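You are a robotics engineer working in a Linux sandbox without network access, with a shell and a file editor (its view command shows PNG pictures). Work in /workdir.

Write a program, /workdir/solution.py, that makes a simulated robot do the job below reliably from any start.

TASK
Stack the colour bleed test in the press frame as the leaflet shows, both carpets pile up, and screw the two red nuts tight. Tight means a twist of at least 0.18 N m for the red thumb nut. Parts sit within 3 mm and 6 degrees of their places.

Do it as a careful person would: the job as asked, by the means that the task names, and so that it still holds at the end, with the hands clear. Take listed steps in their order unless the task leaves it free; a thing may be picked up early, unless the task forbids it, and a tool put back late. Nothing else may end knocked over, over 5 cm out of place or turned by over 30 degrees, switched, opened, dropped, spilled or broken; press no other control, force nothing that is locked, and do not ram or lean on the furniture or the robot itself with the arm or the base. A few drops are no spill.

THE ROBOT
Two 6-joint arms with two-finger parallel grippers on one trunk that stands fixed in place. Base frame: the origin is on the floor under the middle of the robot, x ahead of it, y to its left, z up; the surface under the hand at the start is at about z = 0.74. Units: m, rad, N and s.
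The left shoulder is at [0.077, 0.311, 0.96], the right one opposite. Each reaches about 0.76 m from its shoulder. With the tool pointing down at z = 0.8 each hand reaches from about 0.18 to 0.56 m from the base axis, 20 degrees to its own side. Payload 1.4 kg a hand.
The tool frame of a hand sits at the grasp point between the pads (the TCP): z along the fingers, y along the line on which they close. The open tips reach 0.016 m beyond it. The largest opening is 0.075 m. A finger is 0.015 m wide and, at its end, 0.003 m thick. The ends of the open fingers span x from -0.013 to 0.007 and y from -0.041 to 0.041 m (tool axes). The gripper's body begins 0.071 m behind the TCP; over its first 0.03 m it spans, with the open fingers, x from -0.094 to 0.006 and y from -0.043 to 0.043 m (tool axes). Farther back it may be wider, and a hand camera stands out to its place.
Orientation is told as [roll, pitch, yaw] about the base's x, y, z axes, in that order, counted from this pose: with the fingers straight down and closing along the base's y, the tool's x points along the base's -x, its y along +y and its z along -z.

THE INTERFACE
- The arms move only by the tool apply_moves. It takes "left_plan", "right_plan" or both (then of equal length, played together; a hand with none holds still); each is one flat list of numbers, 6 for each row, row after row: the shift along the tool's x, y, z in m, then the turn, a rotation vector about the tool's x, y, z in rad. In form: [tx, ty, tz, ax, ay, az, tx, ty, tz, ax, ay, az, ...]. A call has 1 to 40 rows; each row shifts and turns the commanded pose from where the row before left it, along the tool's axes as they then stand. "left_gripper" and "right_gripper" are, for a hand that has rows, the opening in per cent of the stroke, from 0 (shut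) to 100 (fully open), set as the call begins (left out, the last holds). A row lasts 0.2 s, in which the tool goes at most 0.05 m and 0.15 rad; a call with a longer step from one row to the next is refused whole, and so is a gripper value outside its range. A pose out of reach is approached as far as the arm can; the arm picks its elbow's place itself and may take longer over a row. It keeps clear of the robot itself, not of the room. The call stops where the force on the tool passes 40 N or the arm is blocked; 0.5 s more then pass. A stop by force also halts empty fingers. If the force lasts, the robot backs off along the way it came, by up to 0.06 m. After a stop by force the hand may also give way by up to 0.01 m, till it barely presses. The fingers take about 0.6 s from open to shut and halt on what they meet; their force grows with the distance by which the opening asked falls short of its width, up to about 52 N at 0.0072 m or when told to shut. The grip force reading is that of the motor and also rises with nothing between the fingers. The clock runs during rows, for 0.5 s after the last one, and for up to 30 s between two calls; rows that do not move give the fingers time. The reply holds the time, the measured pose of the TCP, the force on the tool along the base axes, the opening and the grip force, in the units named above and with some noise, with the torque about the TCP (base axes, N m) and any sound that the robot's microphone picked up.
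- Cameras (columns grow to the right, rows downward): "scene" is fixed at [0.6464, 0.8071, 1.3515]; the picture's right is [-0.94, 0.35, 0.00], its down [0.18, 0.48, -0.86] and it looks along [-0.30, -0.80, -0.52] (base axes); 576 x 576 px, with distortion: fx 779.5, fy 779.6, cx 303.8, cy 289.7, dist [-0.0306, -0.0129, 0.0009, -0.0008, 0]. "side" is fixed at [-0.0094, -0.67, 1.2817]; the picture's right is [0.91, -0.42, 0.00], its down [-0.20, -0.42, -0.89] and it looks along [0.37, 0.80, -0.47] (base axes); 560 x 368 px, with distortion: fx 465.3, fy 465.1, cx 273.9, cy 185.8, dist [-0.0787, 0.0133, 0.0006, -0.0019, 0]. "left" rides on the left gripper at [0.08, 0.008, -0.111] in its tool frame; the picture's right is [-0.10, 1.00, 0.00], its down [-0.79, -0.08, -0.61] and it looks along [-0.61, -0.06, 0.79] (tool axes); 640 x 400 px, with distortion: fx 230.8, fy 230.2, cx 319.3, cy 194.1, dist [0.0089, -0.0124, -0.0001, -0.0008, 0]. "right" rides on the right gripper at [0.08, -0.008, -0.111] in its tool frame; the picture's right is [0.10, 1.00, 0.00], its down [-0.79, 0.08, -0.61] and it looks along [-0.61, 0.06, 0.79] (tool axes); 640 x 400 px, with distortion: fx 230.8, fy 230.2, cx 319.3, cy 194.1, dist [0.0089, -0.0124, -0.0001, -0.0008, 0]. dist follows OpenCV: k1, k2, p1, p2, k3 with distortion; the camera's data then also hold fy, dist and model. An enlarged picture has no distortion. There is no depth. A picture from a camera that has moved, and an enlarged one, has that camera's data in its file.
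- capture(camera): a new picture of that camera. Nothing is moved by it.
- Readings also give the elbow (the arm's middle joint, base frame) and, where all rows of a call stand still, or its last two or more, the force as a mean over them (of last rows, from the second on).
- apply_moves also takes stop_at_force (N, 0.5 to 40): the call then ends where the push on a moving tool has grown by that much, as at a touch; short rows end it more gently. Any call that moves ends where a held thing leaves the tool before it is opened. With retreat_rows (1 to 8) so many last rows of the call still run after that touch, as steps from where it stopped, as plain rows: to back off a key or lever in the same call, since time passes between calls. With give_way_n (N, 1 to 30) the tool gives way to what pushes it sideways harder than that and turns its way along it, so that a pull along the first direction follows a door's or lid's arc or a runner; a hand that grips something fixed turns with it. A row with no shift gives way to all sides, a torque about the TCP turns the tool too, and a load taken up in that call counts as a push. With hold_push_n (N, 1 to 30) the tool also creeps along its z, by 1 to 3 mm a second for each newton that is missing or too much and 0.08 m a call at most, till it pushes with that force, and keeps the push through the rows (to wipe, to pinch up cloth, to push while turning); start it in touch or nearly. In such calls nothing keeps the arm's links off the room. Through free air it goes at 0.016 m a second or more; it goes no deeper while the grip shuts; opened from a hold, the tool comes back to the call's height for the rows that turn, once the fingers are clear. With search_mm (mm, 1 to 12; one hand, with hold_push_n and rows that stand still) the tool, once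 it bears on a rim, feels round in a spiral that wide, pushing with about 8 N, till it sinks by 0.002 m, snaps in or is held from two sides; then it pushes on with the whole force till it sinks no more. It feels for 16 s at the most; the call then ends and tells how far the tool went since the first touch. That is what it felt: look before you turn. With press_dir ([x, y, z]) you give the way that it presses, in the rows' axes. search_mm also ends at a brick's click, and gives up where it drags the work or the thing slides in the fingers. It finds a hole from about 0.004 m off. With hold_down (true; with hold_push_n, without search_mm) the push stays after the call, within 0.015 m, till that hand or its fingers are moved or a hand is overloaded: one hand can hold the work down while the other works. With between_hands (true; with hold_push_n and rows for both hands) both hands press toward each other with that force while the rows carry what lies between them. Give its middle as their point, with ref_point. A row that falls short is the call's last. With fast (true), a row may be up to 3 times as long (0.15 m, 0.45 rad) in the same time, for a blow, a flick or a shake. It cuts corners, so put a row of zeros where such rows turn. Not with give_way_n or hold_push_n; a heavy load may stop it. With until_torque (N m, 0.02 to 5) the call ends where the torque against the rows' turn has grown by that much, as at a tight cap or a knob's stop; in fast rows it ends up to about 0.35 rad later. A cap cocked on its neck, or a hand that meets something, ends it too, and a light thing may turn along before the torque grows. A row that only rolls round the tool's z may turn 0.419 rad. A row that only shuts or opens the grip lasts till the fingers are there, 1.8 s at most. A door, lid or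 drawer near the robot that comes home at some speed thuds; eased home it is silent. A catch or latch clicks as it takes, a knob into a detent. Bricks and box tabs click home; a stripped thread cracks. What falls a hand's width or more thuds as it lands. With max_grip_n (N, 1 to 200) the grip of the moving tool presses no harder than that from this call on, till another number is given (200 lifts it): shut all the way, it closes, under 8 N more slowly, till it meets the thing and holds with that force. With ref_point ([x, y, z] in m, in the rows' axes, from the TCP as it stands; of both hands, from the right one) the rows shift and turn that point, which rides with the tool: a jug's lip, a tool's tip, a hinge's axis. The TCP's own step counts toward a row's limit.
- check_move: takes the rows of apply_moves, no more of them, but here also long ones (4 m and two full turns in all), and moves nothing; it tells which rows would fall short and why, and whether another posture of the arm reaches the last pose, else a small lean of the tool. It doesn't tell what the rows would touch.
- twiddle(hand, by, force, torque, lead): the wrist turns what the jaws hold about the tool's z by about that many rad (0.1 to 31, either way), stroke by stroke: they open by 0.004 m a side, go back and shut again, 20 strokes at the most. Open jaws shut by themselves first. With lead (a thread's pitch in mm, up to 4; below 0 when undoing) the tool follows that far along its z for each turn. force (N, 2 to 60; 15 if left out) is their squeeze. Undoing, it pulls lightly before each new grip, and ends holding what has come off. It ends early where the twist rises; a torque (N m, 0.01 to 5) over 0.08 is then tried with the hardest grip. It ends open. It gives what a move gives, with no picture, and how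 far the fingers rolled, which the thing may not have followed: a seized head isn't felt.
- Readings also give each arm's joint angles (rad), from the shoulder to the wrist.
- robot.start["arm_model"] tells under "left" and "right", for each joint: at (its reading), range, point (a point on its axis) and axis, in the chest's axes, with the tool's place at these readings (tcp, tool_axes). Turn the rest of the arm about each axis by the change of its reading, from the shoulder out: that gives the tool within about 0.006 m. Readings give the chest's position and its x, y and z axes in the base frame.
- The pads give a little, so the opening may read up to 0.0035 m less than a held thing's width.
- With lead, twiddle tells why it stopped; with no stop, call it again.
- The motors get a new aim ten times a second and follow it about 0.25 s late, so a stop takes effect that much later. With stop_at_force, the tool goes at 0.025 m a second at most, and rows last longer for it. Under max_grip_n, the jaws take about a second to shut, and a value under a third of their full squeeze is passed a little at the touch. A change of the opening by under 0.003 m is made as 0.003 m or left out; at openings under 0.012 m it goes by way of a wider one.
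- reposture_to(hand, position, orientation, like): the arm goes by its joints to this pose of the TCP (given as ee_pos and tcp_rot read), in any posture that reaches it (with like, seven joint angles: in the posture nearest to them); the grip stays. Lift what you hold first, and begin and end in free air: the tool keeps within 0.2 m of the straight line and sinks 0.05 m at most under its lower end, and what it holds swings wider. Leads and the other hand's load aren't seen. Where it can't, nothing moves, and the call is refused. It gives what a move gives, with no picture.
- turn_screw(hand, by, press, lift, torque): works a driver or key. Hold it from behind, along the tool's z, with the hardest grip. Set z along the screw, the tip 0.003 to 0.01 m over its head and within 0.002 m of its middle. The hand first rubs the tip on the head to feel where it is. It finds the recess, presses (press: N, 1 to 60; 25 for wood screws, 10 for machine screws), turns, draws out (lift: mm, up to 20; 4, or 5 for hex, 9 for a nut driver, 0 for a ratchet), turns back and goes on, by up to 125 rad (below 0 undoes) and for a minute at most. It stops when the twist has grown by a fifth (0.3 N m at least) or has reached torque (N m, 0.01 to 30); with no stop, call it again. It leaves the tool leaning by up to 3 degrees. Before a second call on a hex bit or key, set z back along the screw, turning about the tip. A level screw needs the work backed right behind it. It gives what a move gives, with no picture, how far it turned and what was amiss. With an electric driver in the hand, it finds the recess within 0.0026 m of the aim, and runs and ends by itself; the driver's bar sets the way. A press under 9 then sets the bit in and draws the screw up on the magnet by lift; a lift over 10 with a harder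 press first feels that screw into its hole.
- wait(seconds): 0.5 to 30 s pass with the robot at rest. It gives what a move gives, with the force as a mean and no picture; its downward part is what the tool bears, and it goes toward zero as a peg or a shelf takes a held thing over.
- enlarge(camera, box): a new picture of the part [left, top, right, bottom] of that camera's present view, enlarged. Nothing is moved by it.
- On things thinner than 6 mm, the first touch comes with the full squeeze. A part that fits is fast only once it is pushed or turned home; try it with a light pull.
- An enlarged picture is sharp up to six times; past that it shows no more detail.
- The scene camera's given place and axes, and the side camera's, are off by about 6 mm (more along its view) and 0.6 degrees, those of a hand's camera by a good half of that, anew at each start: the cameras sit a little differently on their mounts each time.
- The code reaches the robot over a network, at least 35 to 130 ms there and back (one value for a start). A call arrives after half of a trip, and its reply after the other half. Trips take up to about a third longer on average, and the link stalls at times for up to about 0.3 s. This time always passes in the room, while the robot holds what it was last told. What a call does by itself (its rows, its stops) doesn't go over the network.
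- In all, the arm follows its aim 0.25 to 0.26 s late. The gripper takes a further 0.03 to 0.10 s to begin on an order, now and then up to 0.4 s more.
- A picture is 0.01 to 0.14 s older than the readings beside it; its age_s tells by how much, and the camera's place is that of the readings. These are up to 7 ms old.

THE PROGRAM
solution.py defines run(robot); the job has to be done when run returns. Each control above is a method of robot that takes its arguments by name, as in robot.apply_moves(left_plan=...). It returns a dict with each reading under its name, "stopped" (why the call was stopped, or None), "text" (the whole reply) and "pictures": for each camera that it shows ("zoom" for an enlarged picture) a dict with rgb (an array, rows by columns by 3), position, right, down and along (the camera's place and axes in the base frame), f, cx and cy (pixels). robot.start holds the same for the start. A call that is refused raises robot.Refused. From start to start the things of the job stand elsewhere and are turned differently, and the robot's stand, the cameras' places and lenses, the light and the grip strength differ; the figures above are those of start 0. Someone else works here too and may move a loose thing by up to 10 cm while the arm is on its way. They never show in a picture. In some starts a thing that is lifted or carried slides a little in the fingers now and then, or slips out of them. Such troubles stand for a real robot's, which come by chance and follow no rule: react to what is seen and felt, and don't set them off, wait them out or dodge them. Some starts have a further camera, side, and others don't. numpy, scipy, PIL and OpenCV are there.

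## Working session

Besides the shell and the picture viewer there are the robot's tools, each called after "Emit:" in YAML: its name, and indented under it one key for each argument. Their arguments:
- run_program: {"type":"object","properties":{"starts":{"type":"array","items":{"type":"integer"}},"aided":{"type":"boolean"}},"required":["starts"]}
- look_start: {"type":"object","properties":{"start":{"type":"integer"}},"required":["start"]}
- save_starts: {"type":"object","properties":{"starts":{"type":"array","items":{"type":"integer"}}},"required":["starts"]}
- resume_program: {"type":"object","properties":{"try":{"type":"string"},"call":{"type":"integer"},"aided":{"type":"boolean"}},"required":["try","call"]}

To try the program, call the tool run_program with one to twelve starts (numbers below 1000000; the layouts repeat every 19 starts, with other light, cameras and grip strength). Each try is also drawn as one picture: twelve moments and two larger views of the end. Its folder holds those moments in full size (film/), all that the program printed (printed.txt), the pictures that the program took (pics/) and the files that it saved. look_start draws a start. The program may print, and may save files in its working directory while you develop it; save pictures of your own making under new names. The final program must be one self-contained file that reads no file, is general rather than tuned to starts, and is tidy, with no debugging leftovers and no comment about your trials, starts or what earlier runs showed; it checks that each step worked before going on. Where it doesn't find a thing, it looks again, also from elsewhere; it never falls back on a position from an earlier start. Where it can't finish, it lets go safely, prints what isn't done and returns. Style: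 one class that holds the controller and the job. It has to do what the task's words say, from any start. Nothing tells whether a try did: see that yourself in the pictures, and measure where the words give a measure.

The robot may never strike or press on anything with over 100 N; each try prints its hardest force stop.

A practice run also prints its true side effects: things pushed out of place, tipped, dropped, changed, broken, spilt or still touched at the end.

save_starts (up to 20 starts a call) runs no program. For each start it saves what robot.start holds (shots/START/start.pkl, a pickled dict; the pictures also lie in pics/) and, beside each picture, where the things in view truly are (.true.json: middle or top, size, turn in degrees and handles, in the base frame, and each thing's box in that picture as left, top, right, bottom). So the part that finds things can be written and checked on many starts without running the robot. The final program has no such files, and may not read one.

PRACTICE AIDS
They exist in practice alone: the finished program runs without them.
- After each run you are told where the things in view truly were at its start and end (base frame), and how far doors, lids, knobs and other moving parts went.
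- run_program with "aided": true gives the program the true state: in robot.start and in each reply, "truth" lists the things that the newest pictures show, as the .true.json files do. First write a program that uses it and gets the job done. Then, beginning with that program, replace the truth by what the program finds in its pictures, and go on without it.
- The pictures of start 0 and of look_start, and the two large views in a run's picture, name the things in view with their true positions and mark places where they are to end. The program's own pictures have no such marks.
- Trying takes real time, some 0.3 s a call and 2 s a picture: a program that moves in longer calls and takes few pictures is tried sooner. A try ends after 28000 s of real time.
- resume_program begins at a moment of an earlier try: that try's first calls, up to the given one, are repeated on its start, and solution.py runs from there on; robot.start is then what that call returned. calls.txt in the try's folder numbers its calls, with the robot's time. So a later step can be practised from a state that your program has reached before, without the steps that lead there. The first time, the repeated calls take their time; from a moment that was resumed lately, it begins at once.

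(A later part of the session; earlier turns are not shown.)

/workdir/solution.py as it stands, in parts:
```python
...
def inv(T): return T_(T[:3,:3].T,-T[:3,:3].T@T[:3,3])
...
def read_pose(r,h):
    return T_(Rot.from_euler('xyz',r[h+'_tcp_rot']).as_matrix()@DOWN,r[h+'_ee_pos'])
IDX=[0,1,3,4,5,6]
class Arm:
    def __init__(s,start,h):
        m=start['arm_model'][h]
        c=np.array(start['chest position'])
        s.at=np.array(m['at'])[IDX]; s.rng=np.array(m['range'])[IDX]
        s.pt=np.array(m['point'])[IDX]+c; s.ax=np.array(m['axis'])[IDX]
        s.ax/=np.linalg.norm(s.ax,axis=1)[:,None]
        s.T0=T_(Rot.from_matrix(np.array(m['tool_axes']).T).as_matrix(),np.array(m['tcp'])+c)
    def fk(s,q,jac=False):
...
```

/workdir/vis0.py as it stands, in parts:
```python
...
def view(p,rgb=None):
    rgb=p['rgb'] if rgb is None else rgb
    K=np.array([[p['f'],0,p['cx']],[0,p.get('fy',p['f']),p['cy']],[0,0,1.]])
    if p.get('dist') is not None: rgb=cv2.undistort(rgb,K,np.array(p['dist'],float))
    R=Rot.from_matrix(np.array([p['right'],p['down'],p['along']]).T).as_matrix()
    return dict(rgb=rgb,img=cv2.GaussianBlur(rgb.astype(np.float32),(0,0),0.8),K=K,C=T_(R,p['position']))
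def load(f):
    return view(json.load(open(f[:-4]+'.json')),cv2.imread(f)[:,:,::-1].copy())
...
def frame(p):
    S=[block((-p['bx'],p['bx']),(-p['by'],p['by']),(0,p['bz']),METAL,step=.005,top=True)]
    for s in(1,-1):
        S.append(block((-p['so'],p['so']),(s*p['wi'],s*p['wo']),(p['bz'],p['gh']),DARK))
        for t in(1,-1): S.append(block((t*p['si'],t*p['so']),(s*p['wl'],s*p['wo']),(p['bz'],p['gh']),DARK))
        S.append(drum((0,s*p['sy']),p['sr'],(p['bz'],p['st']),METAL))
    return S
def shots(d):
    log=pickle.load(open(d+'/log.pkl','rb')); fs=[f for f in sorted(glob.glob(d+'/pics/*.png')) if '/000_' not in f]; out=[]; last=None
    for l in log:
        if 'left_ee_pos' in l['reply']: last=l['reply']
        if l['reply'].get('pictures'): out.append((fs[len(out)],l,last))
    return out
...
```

```bash
cd /workdir
cat > core.py <<'EOF'
"""Stacks the colour bleed test in its press frame and tightens the two thumb nuts.

The arms' readings are some degrees off, so each arm is calibrated on the press frame with its own
hand camera, and every grasp and placement is steered by fitting shape models to fresh pictures.
"""
from types import SimpleNamespace

import cv2
import numpy as np
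from scipy.ndimage import maximum_filter1d
from scipy.spatial import ConvexHull
from scipy.spatial.transform import Rotation

# ---------------------------------------------------------------------------------------- geometry

UP = np.array([0.0, 0.0, 1.0])
POINTING_DOWN = np.diag([-1.0, 1.0, -1.0])


def rotation(vector):
    vector = np.asarray(vector, float)
    return Rotation.from_rotvec(vector.reshape(-1, 3)).as_matrix().reshape(vector.shape + (3,))


def rotation_vector(matrix):
    return Rotation.from_matrix(matrix.reshape(-1, 3, 3)).as_rotvec().reshape(matrix.shape[:-1])


def pose(place=(0, 0, 0), axes=np.eye(3)):
    place = np.asarray(place, float)
    result = np.zeros(np.broadcast_shapes(place.shape[:-1], axes.shape[:-2]) + (4, 4))
    result[..., :3, :3], result[..., :3, 3], result[..., 3, 3] = axes, place, 1
    return result


def turn(axis, angle):
    """Pose that turns about the x (0), y (1) or z (2) axis."""
    return pose(axes=rotation(np.multiply.outer(angle, np.eye(3)[axis])))


def inverse(frame):
    axes = np.swapaxes(frame[..., :3, :3], -1, -2)
    return pose(-(axes @ frame[..., :3, 3:])[..., 0], axes)


def carry(frame, points):
    return points @ np.swapaxes(frame[..., :3, :3], -1, -2) + frame[..., None, :3, 3]


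def raised(frame, height):
    return pose(np.multiply.outer(height, UP)) @ frame


def nudged(frame, step):
    return pose(frame[:3, 3] + step[:3], rotation(step[3:]) @ frame[:3, :3])


def offset(frame, origin):
    """Shift and turn, in base axes, that lead from origin to frame."""
    turned = frame[..., :3, :3] @ np.swapaxes(origin[..., :3, :3], -1, -2)
    return np.concatenate([frame[..., :3, 3] - origin[..., :3, 3], rotation_vector(turned)], -1)


def heading(frame):
    return np.arctan2(frame[1, 0], frame[0, 0])


def lean(frame):
    return np.arccos(np.clip(frame[2, 2], -1, 1))


def hand_pose(place, yaw, tilt=0.0):
    """Fingers down, turned by yaw; tilt leans the wrist over to the camera's side."""
    return pose(place) @ turn(2, yaw) @ pose(axes=POINTING_DOWN) @ turn(1, -np.asarray(tilt))


def camera_pose(picture):
    axes = np.array([picture['right'], picture['down'], picture['along']]).T
    return pose(picture['position'], Rotation.from_matrix(axes).as_matrix())


# -------------------------------------------------------------------------------------- kinematics

def arm_chain(model, chest, side):
    """An arm's joint axes and its tool, with all joints at zero."""
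    used = [i for i, (low, high) in enumerate(model['range']) if high > low]
    axes = np.array(model['axis'])[used]
    arm = SimpleNamespace(
        side=side, limits=np.array(model['range'])[used], points=np.array(model['point'])[used] + chest,
        axes=axes / np.linalg.norm(axes, axis=1)[:, None],
        tool=pose(np.add(model['tcp'], chest), Rotation.from_matrix(np.array(model['tool_axes']).T).as_matrix()))
    arm.tool, arm.points, arm.axes = forward(arm, -np.array(model['at'])[used])
    return arm


def forward(arm, joints):
    """Tool pose, joint points and joint axes at these joint angles."""
    chain, points, axes = pose(np.zeros(joints.shape[:-1] + (3,))), [], []
    for i in range(6):
        points.append(carry(chain, arm.points[i][None])[..., 0, :])
        axes.append(chain[..., :3, :3] @ arm.axes[i])
        turned = rotation(joints[..., i, None] * arm.axes[i])
        chain = chain @ pose(arm.points[i] - turned @ arm.points[i], turned)
    return chain @ arm.tool, np.stack(points, -2), np.stack(axes, -2)


def backward(arm, tool):
    """Joint angles, elbow up, for a tool pose. Out of reach the elbow comes out straight."""
    base, shoulder, elbow, wrist, swivel, roll = arm.points
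    upper, fore = elbow[2] - shoulder[2], np.hypot(*(wrist - elbow)[[0, 2]])
    x, z = tool[..., :3, 0], tool[..., :3, 2]
    centre = (tool[..., :3, 3] - abs(arm.tool[1, 3] - base[1]) * z - (arm.tool[0, 3] - roll[0]) * x
              - [base[0], base[1], shoulder[2]])
    azimuth = np.arctan2(centre[..., 1], centre[..., 0])
    across = np.stack([-np.sin(azimuth), np.cos(azimuth), 0 * azimuth], -1)
    pitch = np.arctan2((z * np.cross(across, UP)).sum(-1), z[..., 2]) % (2 * np.pi)
    out = np.hypot(centre[..., 0], centre[..., 1]) - (shoulder[0] - base[0]) - (swivel[2] - wrist[2]) * np.sin(pitch)
    high = centre[..., 2] - (swivel[2] - wrist[2]) * np.cos(pitch)
    bend = np.arccos(np.clip((out ** 2 + high ** 2 - upper ** 2 - fore ** 2) / (2 * upper * fore), -1, 1))
    second = np.arctan2(out, high) - np.arctan2(fore * np.sin(bend), upper + fore * np.cos(bend))
    third = bend + np.arctan2(elbow[0] - wrist[0], wrist[2] - elbow[2])
    hinge = np.cross(across, z)
    twist = np.arctan2((np.cross(x, hinge) * z).sum(-1), (x * hinge).sum(-1))
    swing = np.arcsin(np.clip((z * across).sum(-1), -1, 1))
    return np.stack([-arm.side * azimuth, second, third, pitch - second - third,
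                     np.pi / 2 + arm.side * swing, arm.side * twist], -1)


def gravity_torques(arm, joints, payload):
    tool, points, axes = forward(arm, joints)
    masses = [(1.2, points[..., 2, :], 2), (1.0, points[..., 3, :], 3),
              (1.1, carry(tool, np.array([[-0.04, 0, -0.13]]))[..., 0, :], 6), (payload, tool[..., :3, 3], 6)]
    torques = np.zeros(joints.shape)
    for mass, place, borne_by in masses:
        levers = (np.cross(UP, place[..., None, :] - points) * axes).sum(-1)
        torques[..., :borne_by] += (9.81 * np.asarray(mass)[..., None] * levers)[..., :borne_by]
    return torques


# ------------------------------------------------------------------------------------------ shapes

NOTHING, DARK, METAL, RED, BLUE, AMBER, FELT, PLAIN, HAND = range(9)


def solid(corners, material, weight=1.0, spacing=0.003, above=-1.0):
    """A convex solid: its planes, and samples of those edges that lie higher than `above`."""
    corners = np.array(corners, float)
    hull = ConvexHull(corners)
    normals, samples = hull.equations[:, :3], [np.zeros((0, 13))]
    for i, triangle in enumerate(hull.simplices if weight else []):
        for k, j in enumerate(hull.neighbors[i]):
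            if j > i and normals[i] @ normals[j] < 1 - 1e-6:
                a, b = corners[np.delete(triangle, k)]
                length = np.linalg.norm(b - a)
                count = max(1, round(length / spacing))
                shared = np.r_[(b - a) / length, normals[i], normals[j], weight * min(1, 2 * length / count / spacing)]
                samples.append(np.c_[a + np.outer((np.arange(count) + 0.5) / count, b - a), np.tile(shared, (count, 1))])
    samples = np.vstack(samples)
    return SimpleNamespace(corners=corners, planes=np.unique(hull.equations.round(6), axis=0),
                           edges=samples[samples[:, 2] > above], material=material)


def block(xs, ys, zs, material, **options):
    return solid([(x, y, z) for x in xs for y in ys for z in zs], material, **options)


def slab(half_width, half_length, zs, material, **options):
    return block((-half_width, half_width), (-half_length, half_length), zs, material, **options)


def drum(radius, zs, material, y=0.0, sides=32, **options):
    angles = np.arange(sides) * 2 * np.pi / sides
    return solid([(radius * np.cos(a), y + radius * np.sin(a), z) for z in zs for a in angles], material, **options)


PLATE_TOP, GUIDE_TOP, STUD_TOP, STUD_Y = 0.014, 0.050, 0.086, 0.072
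BAR_THICKNESS, PEG_TOP = 0.008, 0.028
TIP = 0.016
OPENING = 0.075


def frame_shape():
    shape = [slab(0.0412, 0.0891, (0, PLATE_TOP), METAL, spacing=0.005, above=PLATE_TOP - 1e-4)]
    for end in (1, -1):
        shape.append(block((-0.0268, 0.0268), (end * 0.0513, end * 0.0548), (PLATE_TOP, GUIDE_TOP), DARK))
        for side in (1, -1):
            shape.append(block((side * 0.0233, side * 0.0268), (end * 0.0374, end * 0.0548), (PLATE_TOP, GUIDE_TOP), DARK))
        shape.append(drum(0.004, (PLATE_TOP, STUD_TOP - 0.001), METAL, end * STUD_Y, sides=20, weight=0.7))
    return shape


def carpet_shape(colour):
    return [slab(0.022, 0.05, (0.003, 0.009), colour, spacing=0.002), slab(0.022, 0.05, (0, 0.003), PLAIN, weight=0)]


def sheet_shape(colour):
    return [slab(0.0218, 0.0498, (0, 0.006), colour, spacing=0.002, above=0.0059 if colour == FELT else -1.0)]


def bar_shape():
    top = BAR_THICKNESS
    return [slab(0.0215, 0.0875, (0, top), METAL, above=top - 1e-4),
            drum(0.005, (top, PEG_TOP - 0.001), METAL, sides=20, weight=0.4)] + [
        drum(0.005, (top - 1e-4, top + 5e-5), PLAIN, end * STUD_Y, sides=20, weight=2, above=top) for end in (1, -1)]


def load_shape():
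    return [drum(0.025, (0.0004, 0.0396), DARK, sides=64), drum(0.008, (0.0396, 0.0504), DARK),
            drum(0.012, (0.0504, 0.0615), DARK)]


def nut_shape():
    return [drum(0.0138, (0.006, 0.02), RED, sides=48, spacing=0.0015), drum(0.009, (0, 0.006), RED, weight=0.3),
            drum(0.0042, (0.0199, 0.02005), DARK, sides=24, above=0.02, spacing=0.0015)]


FINGER = [(0.0, -0.004, 0.0, 0.003), (0.028, -0.030, 0.0005, 0.008), (0.072, -0.072, 0.003, 0.024)]


def finger_shape(side, material, margin=0.0, **options):
    """A finger at no opening. FINGER lists height over the tip, back edge, inner face and outer face."""
    rings = [[(x, side * y, TIP - height + margin) for x in (0.006 + margin, back - margin)
              for y in (inner - margin, outer + margin)] for height, back, inner, outer in FINGER]
    return [solid(low + high, material, **options) for low, high in zip(rings, rings[1:])]


# ------------------------------------------------------------------------------------------ vision

EDGE_SIGNS = {AMBER: (0, 0, -1), BLUE: (0, 0, 1), RED: (0, 1, 0), DARK: (-1, 0, 0)}


def prepared(picture, camera):
    """An undistorted picture in channels of brightness, redness and blueness, with its camera."""
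    lens = np.array([[picture['f'], 0, picture['cx']], [0, picture.get('fy', picture['f']), picture['cy']], [0, 0, 1]])
    rgb = np.ascontiguousarray(picture['rgb'])
    if picture.get('dist') is not None:
        rgb = cv2.undistort(rgb, lens, np.array(picture['dist'], float))
    red, green, blue = cv2.split(cv2.GaussianBlur(rgb.astype(np.float32), (0, 0), 0.8))
    total = red + green + blue + 30
    channels = cv2.merge([total / 3, 2 * (red - green) / total, 3 * (blue - (red + green) / 2) / total])
    return SimpleNamespace(rgb=rgb, channels=channels, focal=lens[[0, 1], [0, 1]], centre=lens[:2, 2], camera=camera)


def pixels(view, points):
    local = carry(inverse(view.camera), points)
    return local[:, :2] / np.maximum(local[:, 2:], 1e-3) * view.focal + view.centre, local[:, 2]


def inside(view, spots, border=3):
    return ((spots > border) & (spots < np.array(view.rgb.shape[1::-1]) - 1 - border)).all(-1)


def sample(image, spots):
    spots = spots.astype(np.float32)
    return cv2.remap(image, spots[..., 0], spots[..., 1], cv2.INTER_LINEAR, borderMode=cv2.BORDER_REPLICATE)


def cast(view, scene, spots):
    """Depth, material and surface normal met at each pixel, in a scene of (shape, pose) pairs."""
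    rays = np.c_[(spots - view.centre) / view.focal, np.ones(len(spots))] @ view.camera[:3, :3].T
    depth, material, normal = np.full(len(rays), np.inf), np.zeros(len(rays), int), np.zeros((len(rays), 3))
    for shape, place in scene:
        eye, local = carry(inverse(place), view.camera[None, :3, 3])[0], rays @ place[:3, :3]
        for part in shape:
            rate = local @ part.planes[:, :3].T + 1e-12
            crossing = -(part.planes @ np.r_[eye, 1]) / rate
            entries = np.where(rate < 0, crossing, -np.inf)
            entry = entries.max(1)
            hit = (entry > 0) & (entry < depth) & (entry < np.where(rate < 0, np.inf, crossing).min(1))
            depth[hit], material[hit] = entry[hit], part.material
            normal[hit] = part.planes[entries[hit].argmax(1), :3]
    return depth, material, normal


def outline(view, shape, place, others):
    """The edge points of a shape that the view should show, and how they move with the shape's pose."""
    edges = np.vstack([part.edges for part in shape])
    to_eye = carry(inverse(place), view.camera[None, :3, 3]) - edges[:, :3]
    first, second = (to_eye * edges[:, 6:9]).sum(1) > 0, (to_eye * edges[:, 9:12]).sum(1) > 0
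    edges = edges[(first != second) | (first & ((edges[:, 6:9] * edges[:, 9:12]).sum(1) < 0.8))]
    points = carry(place, edges[:, :3])
    spots, depth = pixels(view, points)
    along = pixels(view, points + 1e-4 * edges[:, 3:6] @ place[:3, :3].T)[0] - spots
    length = np.linalg.norm(along, axis=1) + 1e-9
    normals = np.c_[-along[:, 1], along[:, 0]] / length[:, None]
    weights = edges[:, 12] * np.clip(length * depth / (1e-4 * view.focal[0]), 0, 1)
    scene = [(shape, place)] + list(others)
    met, material, face = (a.reshape((3, len(spots)) + a.shape[1:]) for a in cast(
        view, scene, np.vstack([spots - 1.5 * normals, spots + 1.5 * normals, spots])))
    creased = ((face[0] * face[1]).sum(1) < 0.8) & np.isin(material[0], (METAL, FELT))
    keep = (inside(view, spots) & (depth > 0.02) & (met[2] > depth - 0.001) & (material != HAND).all(0)
            & ((material[0] != material[1]) | creased))
    slope = np.c_[normals * view.focal, -(normals * (spots - view.centre)).sum(1)] / depth[:, None]
    slope = slope @ view.camera[:3, :3].T
    return SimpleNamespace(spots=spots[keep], normals=normals[keep], weights=weights[keep], sides=material[:2, keep],
                           jacobian=np.c_[slope, np.cross(points - place[:3, 3], slope)][keep], points=points[keep])


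def edge_strengths(view, line, reach):
    """How much each pixel across each outline point looks like the expected edge."""
    steps = np.arange(-reach - 1, reach + 2)[None, :, None] * line.normals[:, None]
    along = line.normals[:, ::-1] * [1, -1]
    strips = sum(sample(view.channels, (line.spots + k * along)[:, None] + steps) for k in (-2, 0, 2)) / 3
    change = strips[:, 2:] - strips[:, :-2]
    change[..., 0] *= 1.7 / (cv2.blur(strips[..., 0], (15, 1))[:, 1:-1] + 10)
    strengths = np.linalg.norm(change, axis=2)
    for material, sign in EDGE_SIGNS.items():
        for side, way in zip(line.sides, (-1, 1)):
            strengths[side == material] = np.maximum(0, way * change[side == material] @ np.array(sign, np.float32))
    return strengths


def edge_candidates(strengths):
    """Offsets and merits of the four clearest edges across each outline point."""
    middle = strengths[:, 1:-1]
    peaks = np.where((middle > strengths[:, :-2]) & (middle >= strengths[:, 2:]), middle, 0)
    rows, best = np.arange(len(peaks))[:, None], np.argsort(-peaks, 1)[:, :4]
    before, at, after = (strengths[rows, best + k] for k in range(3))
    shift = np.clip(0.5 * (before - after) / np.minimum(before - 2 * at + after, -1e-9), -0.5, 0.5)
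    height = peaks[rows, best]
    merit = (height / (height + 0.05)) ** 2 * np.sqrt(height / (height[:, :1] + 1e-9))
    return best + 1 + shift - strengths.shape[1] // 2, merit


def spread(shift, turned, axes=np.eye(3)):
    """Square root of a pose's covariance, from its deviations along and about some axes."""
    result = np.zeros((6, 6))
    result[:3, :3], result[3:, 3:] = axes * shift, axes * turned
    return result


def hunt(view, shape, place, others, doubt):
    """The pose, among many drawn from the doubt about it, whose outline lies best on edges."""
    line = outline(view, shape, place, others)
    if len(line.spots) < 10:
        return place
    tries = np.random.default_rng(0).uniform(-2, 2, (4000, 6)) * np.linspace(0.3, 1, 4000)[:, None] ** 0.5 @ doubt.T
    pick = slice(None, None, 1 + len(line.spots) // 300)
    shifts = line.jacobian[pick] @ tries.T
    reach = int(np.clip(np.abs(shifts).max(), 5, 150))
    strengths = edge_strengths(view, line, reach)[pick]
    strengths = cv2.blur(maximum_filter1d(strengths / (strengths + 0.15), 1 + 2 * (reach // 25), axis=1), (3, 1))
    found = np.take_along_axis(strengths, np.clip(shifts.round().astype(int) + reach, 0, 2 * reach), 1)
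    return nudged(place, tries[np.argmax(line.weights[pick] @ found)])


def fit(view, shape, guess, others, doubt, search=True):
    """Fits a shape's pose to a view. The score is the share of its outline found on edges."""
    place = hunt(view, shape, guess, others, doubt) if search else guess
    prior = np.linalg.inv(doubt @ doubt.T)
    for reach in (7, 4, 2.5):
        line = outline(view, shape, place, others)
        if len(line.spots) < 10:
            return SimpleNamespace(pose=guess, score=0.0, information=np.zeros((6, 6)), line=line)
        offsets, merits = edge_candidates(edge_strengths(view, line, int(1.5 * reach) + 2))
        step, drift = np.zeros(6), offset(place, guess)
        for width in np.geomspace(0.7 * reach, 0.35 * reach, 6):
            odds = merits * np.exp(-0.5 * ((offsets - (line.jacobian @ step)[:, None]) / width) ** 2)
            line.support = odds.sum(1) / (odds.sum(1) + 0.1)
            line.aims = (odds * offsets).sum(1) / (odds.sum(1) + 1e-12)
            pull = line.jacobian.T * line.weights * line.support * 0.2 / width ** 2
            information = pull @ line.jacobian
            step = np.linalg.solve(information + prior, pull @ line.aims - prior @ drift)
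        place = nudged(place, step)
    return SimpleNamespace(pose=place, score=np.average(line.support, weights=line.weights + 1e-9),
                           information=information, line=line)
EOF
cat > dv.py <<'EOF'
import json,pickle,glob,sys
import core
from core import *
np.set_printoptions(precision=4,suppress=True,linewidth=200)
def loadpic(f):
    p=json.load(open(f[:-4]+'.json')); p['rgb']=cv2.imread(f)[:,:,::-1].copy(); return p
def rpose(r,h): return pose(r[h+'_ee_pos'],Rotation.from_euler('xyz',r[h+'_tcp_rot']).as_matrix()@POINTING_DOWN)
def dots(v,line,im=None,k=1,col=None):
    if im is None: im=cv2.resize(v.rgb,None,fx=k,fy=k,interpolation=cv2.INTER_CUBIC)
    for i,u in enumerate(line.spots):
        c=col or ((0,255,0) if not hasattr(line,'support') or line.support[i]>.5 else (255,0,255))
        cv2.circle(im,tuple((((u+.5)*k-.5)*16).astype(int)),12,c,-1,cv2.LINE_AA,4)
    return im
def label(im,t):
    im=np.ascontiguousarray(im); cv2.putText(im,str(t),(3,14),0,.5,(0,0,0),3); cv2.putText(im,str(t),(3,14),0,.5,(255,255,0),1); return im
def sheet(ims,out,cols=3,scale=1):
    h=max(i.shape[0] for i in ims);w=max(i.shape[1] for i in ims)
    M=np.zeros((h*((len(ims)+cols-1)//cols),w*cols,3),np.uint8)
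    for k,i in enumerate(ims): M[k//cols*h:k//cols*h+i.shape[0],k%cols*w:k%cols*w+i.shape[1]]=i
    if scale!=1: M=cv2.resize(M,None,fx=scale,fy=scale,interpolation=cv2.INTER_AREA)
    cv2.imwrite(out,M[:,:,::-1])
EOF
cat > t7.py <<'EOF'
from dv import *
import vis0,copy
from scipy.optimize import minimize
data=[]
for f,l,r in vis0.shots('runs/005_start0')[:4]+[x for x in vis0.shots('runs/004_start0') if x[1]['tag']=='frame']:
    h=l['args']['camera'];p=loadpic(f); data.append((prepared(p,inverse(rpose(r,h))@camera_pose(p)),r[h+'_gripper_width'],h,f))
starts=[]
for s in range(19):
    st=pickle.load(open(f'shots/{s}/start.pkl','rb'))
    for h in('left','right'):
        p=st['pictures'][h]; starts.append((prepared(p,inverse(rpose(st,h))@camera_pose(p)),st[h+'_gripper_width'],h,s))
def fingers(w):
    out=[]
    for s in(1,-1):
        for part in finger_shape(s,DARK,spacing=.0015): 
            out.append(solid(part.corners+[0,s*w/2,0],DARK,spacing=.0015,above=-.04))
    return out
D=spread([.003]*3,[.003]*3)
def total(F,show=False):
    core.FINGER=F; sc=[];ims=[]
    for v,w,h,f in data[:4]+data[4:28:4]:
        r=fit(v,fingers(w),G.get(f,np.eye(4)),[],D,search=f not in G); sc.append(r.score); G.setdefault(f,r.pose)
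        if show: ims.append(dots(v,r.line)); print(h,w,round(r.score,2),offset(r.pose,np.eye(4))*1e3)
    if show: sheet(ims[:6],'view/a.png',3)
    return np.mean(sc)
G={}
mk=lambda x:[(0.0,x[0],0.0,x[1]),(x[2],x[3],x[4],x[5]),(0.072,x[6],x[7],x[8])]
x=np.array([-.004,.003,.028,-.03,.0005,.008,-.072,.003,.024]); st=np.array([1,.3,2,2,.3,.5,4,.7,1])*1e-3
best=total(mk(x))
for it in range(5):
    for i in range(9):
        for sg in(1,-1):
            y=x.copy();y[i]+=sg*st[i]*(1 if it<3 else .5); s=total(mk(y))
            if s>best: best,x=s,y;break
    print(round(best,3),x*1e3); G={}; best=total(mk(x))
total(mk(x),True)
O=[]
for v,w,h,s in starts:
    r=fit(v,fingers(w),np.eye(4),[],D); O.append(np.r_[offset(r.pose,np.eye(4))*1e3,r.score])
O=np.array(O);print(np.median(O,0),O.mean(0),O.std(0))
EOF
rm view/a.png; time python3 t7.py
```

```text
0.78 [ -3.    2.7  28.  -28.    0.5   8.  -68.    3.   25. ]
0.804 [ -4.    2.7  28.  -28.    0.5   8.  -64.    3.   26. ]
0.81 [ -3.    2.7  26.  -26.    0.5   7.5 -64.    3.   27. ]
0.82 [ -3.5    2.85  25.   -26.     0.35   7.5  -64.     3.35  27.  ]
0.822 [ -4.     2.85  25.   -26.     0.35   7.5  -64.     3.    27.  ]
right 0.0752 0.77 [-5.1051 -0.9954 -0.8328  3.8037  0.5768  0.2535]
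right 0.044 0.76 [-4.7647 -0.9763 -1.4545  3.3783  0.3214  1.1968]
right 0.028 0.82 [-4.275  -1.1882 -2.2971  4.6161  1.2539  3.6283]
right 0.0 0.75 [-8.6452 -0.5095  0.6674  2.1459 -2.1231 -0.182 ]
right 0.0752 0.88 [-4.7037 -0.896  -1.0107  1.8104  0.8309 -0.5305]
right 0.0752 0.84 [-3.7345 -1.0215  0.0147 -0.4876  0.2866  0.8859]
right 0.0752 0.8 [-4.3707 -0.8222 -0.7077  1.044   1.1074  1.2128]
left 0.0752 0.88 [-3.7314 -2.6516 -2.7843 -1.5581  1.0824  0.9648]
left 0.0752 0.89 [-1.9744 -3.6074 -3.0405 -0.7779  0.1498  0.814 ]
left 0.0752 0.82 [-1.9981 -2.9042 -3.0674 -0.4691  0.7948 -0.9544]
[-1.3634 -0.1611 -1.3561  0.3037  0.6081 -0.0146  0.8366] [-1.1814 -0.335  -1.3296  0.1819  0.641  -0.0114  0.8286] [3.2089 2.1402 3.5715 1.1634 0.2974 0.7692 0.0317]
real	0m21.334s
user	0m22.656s
sys	0m1.168s
```

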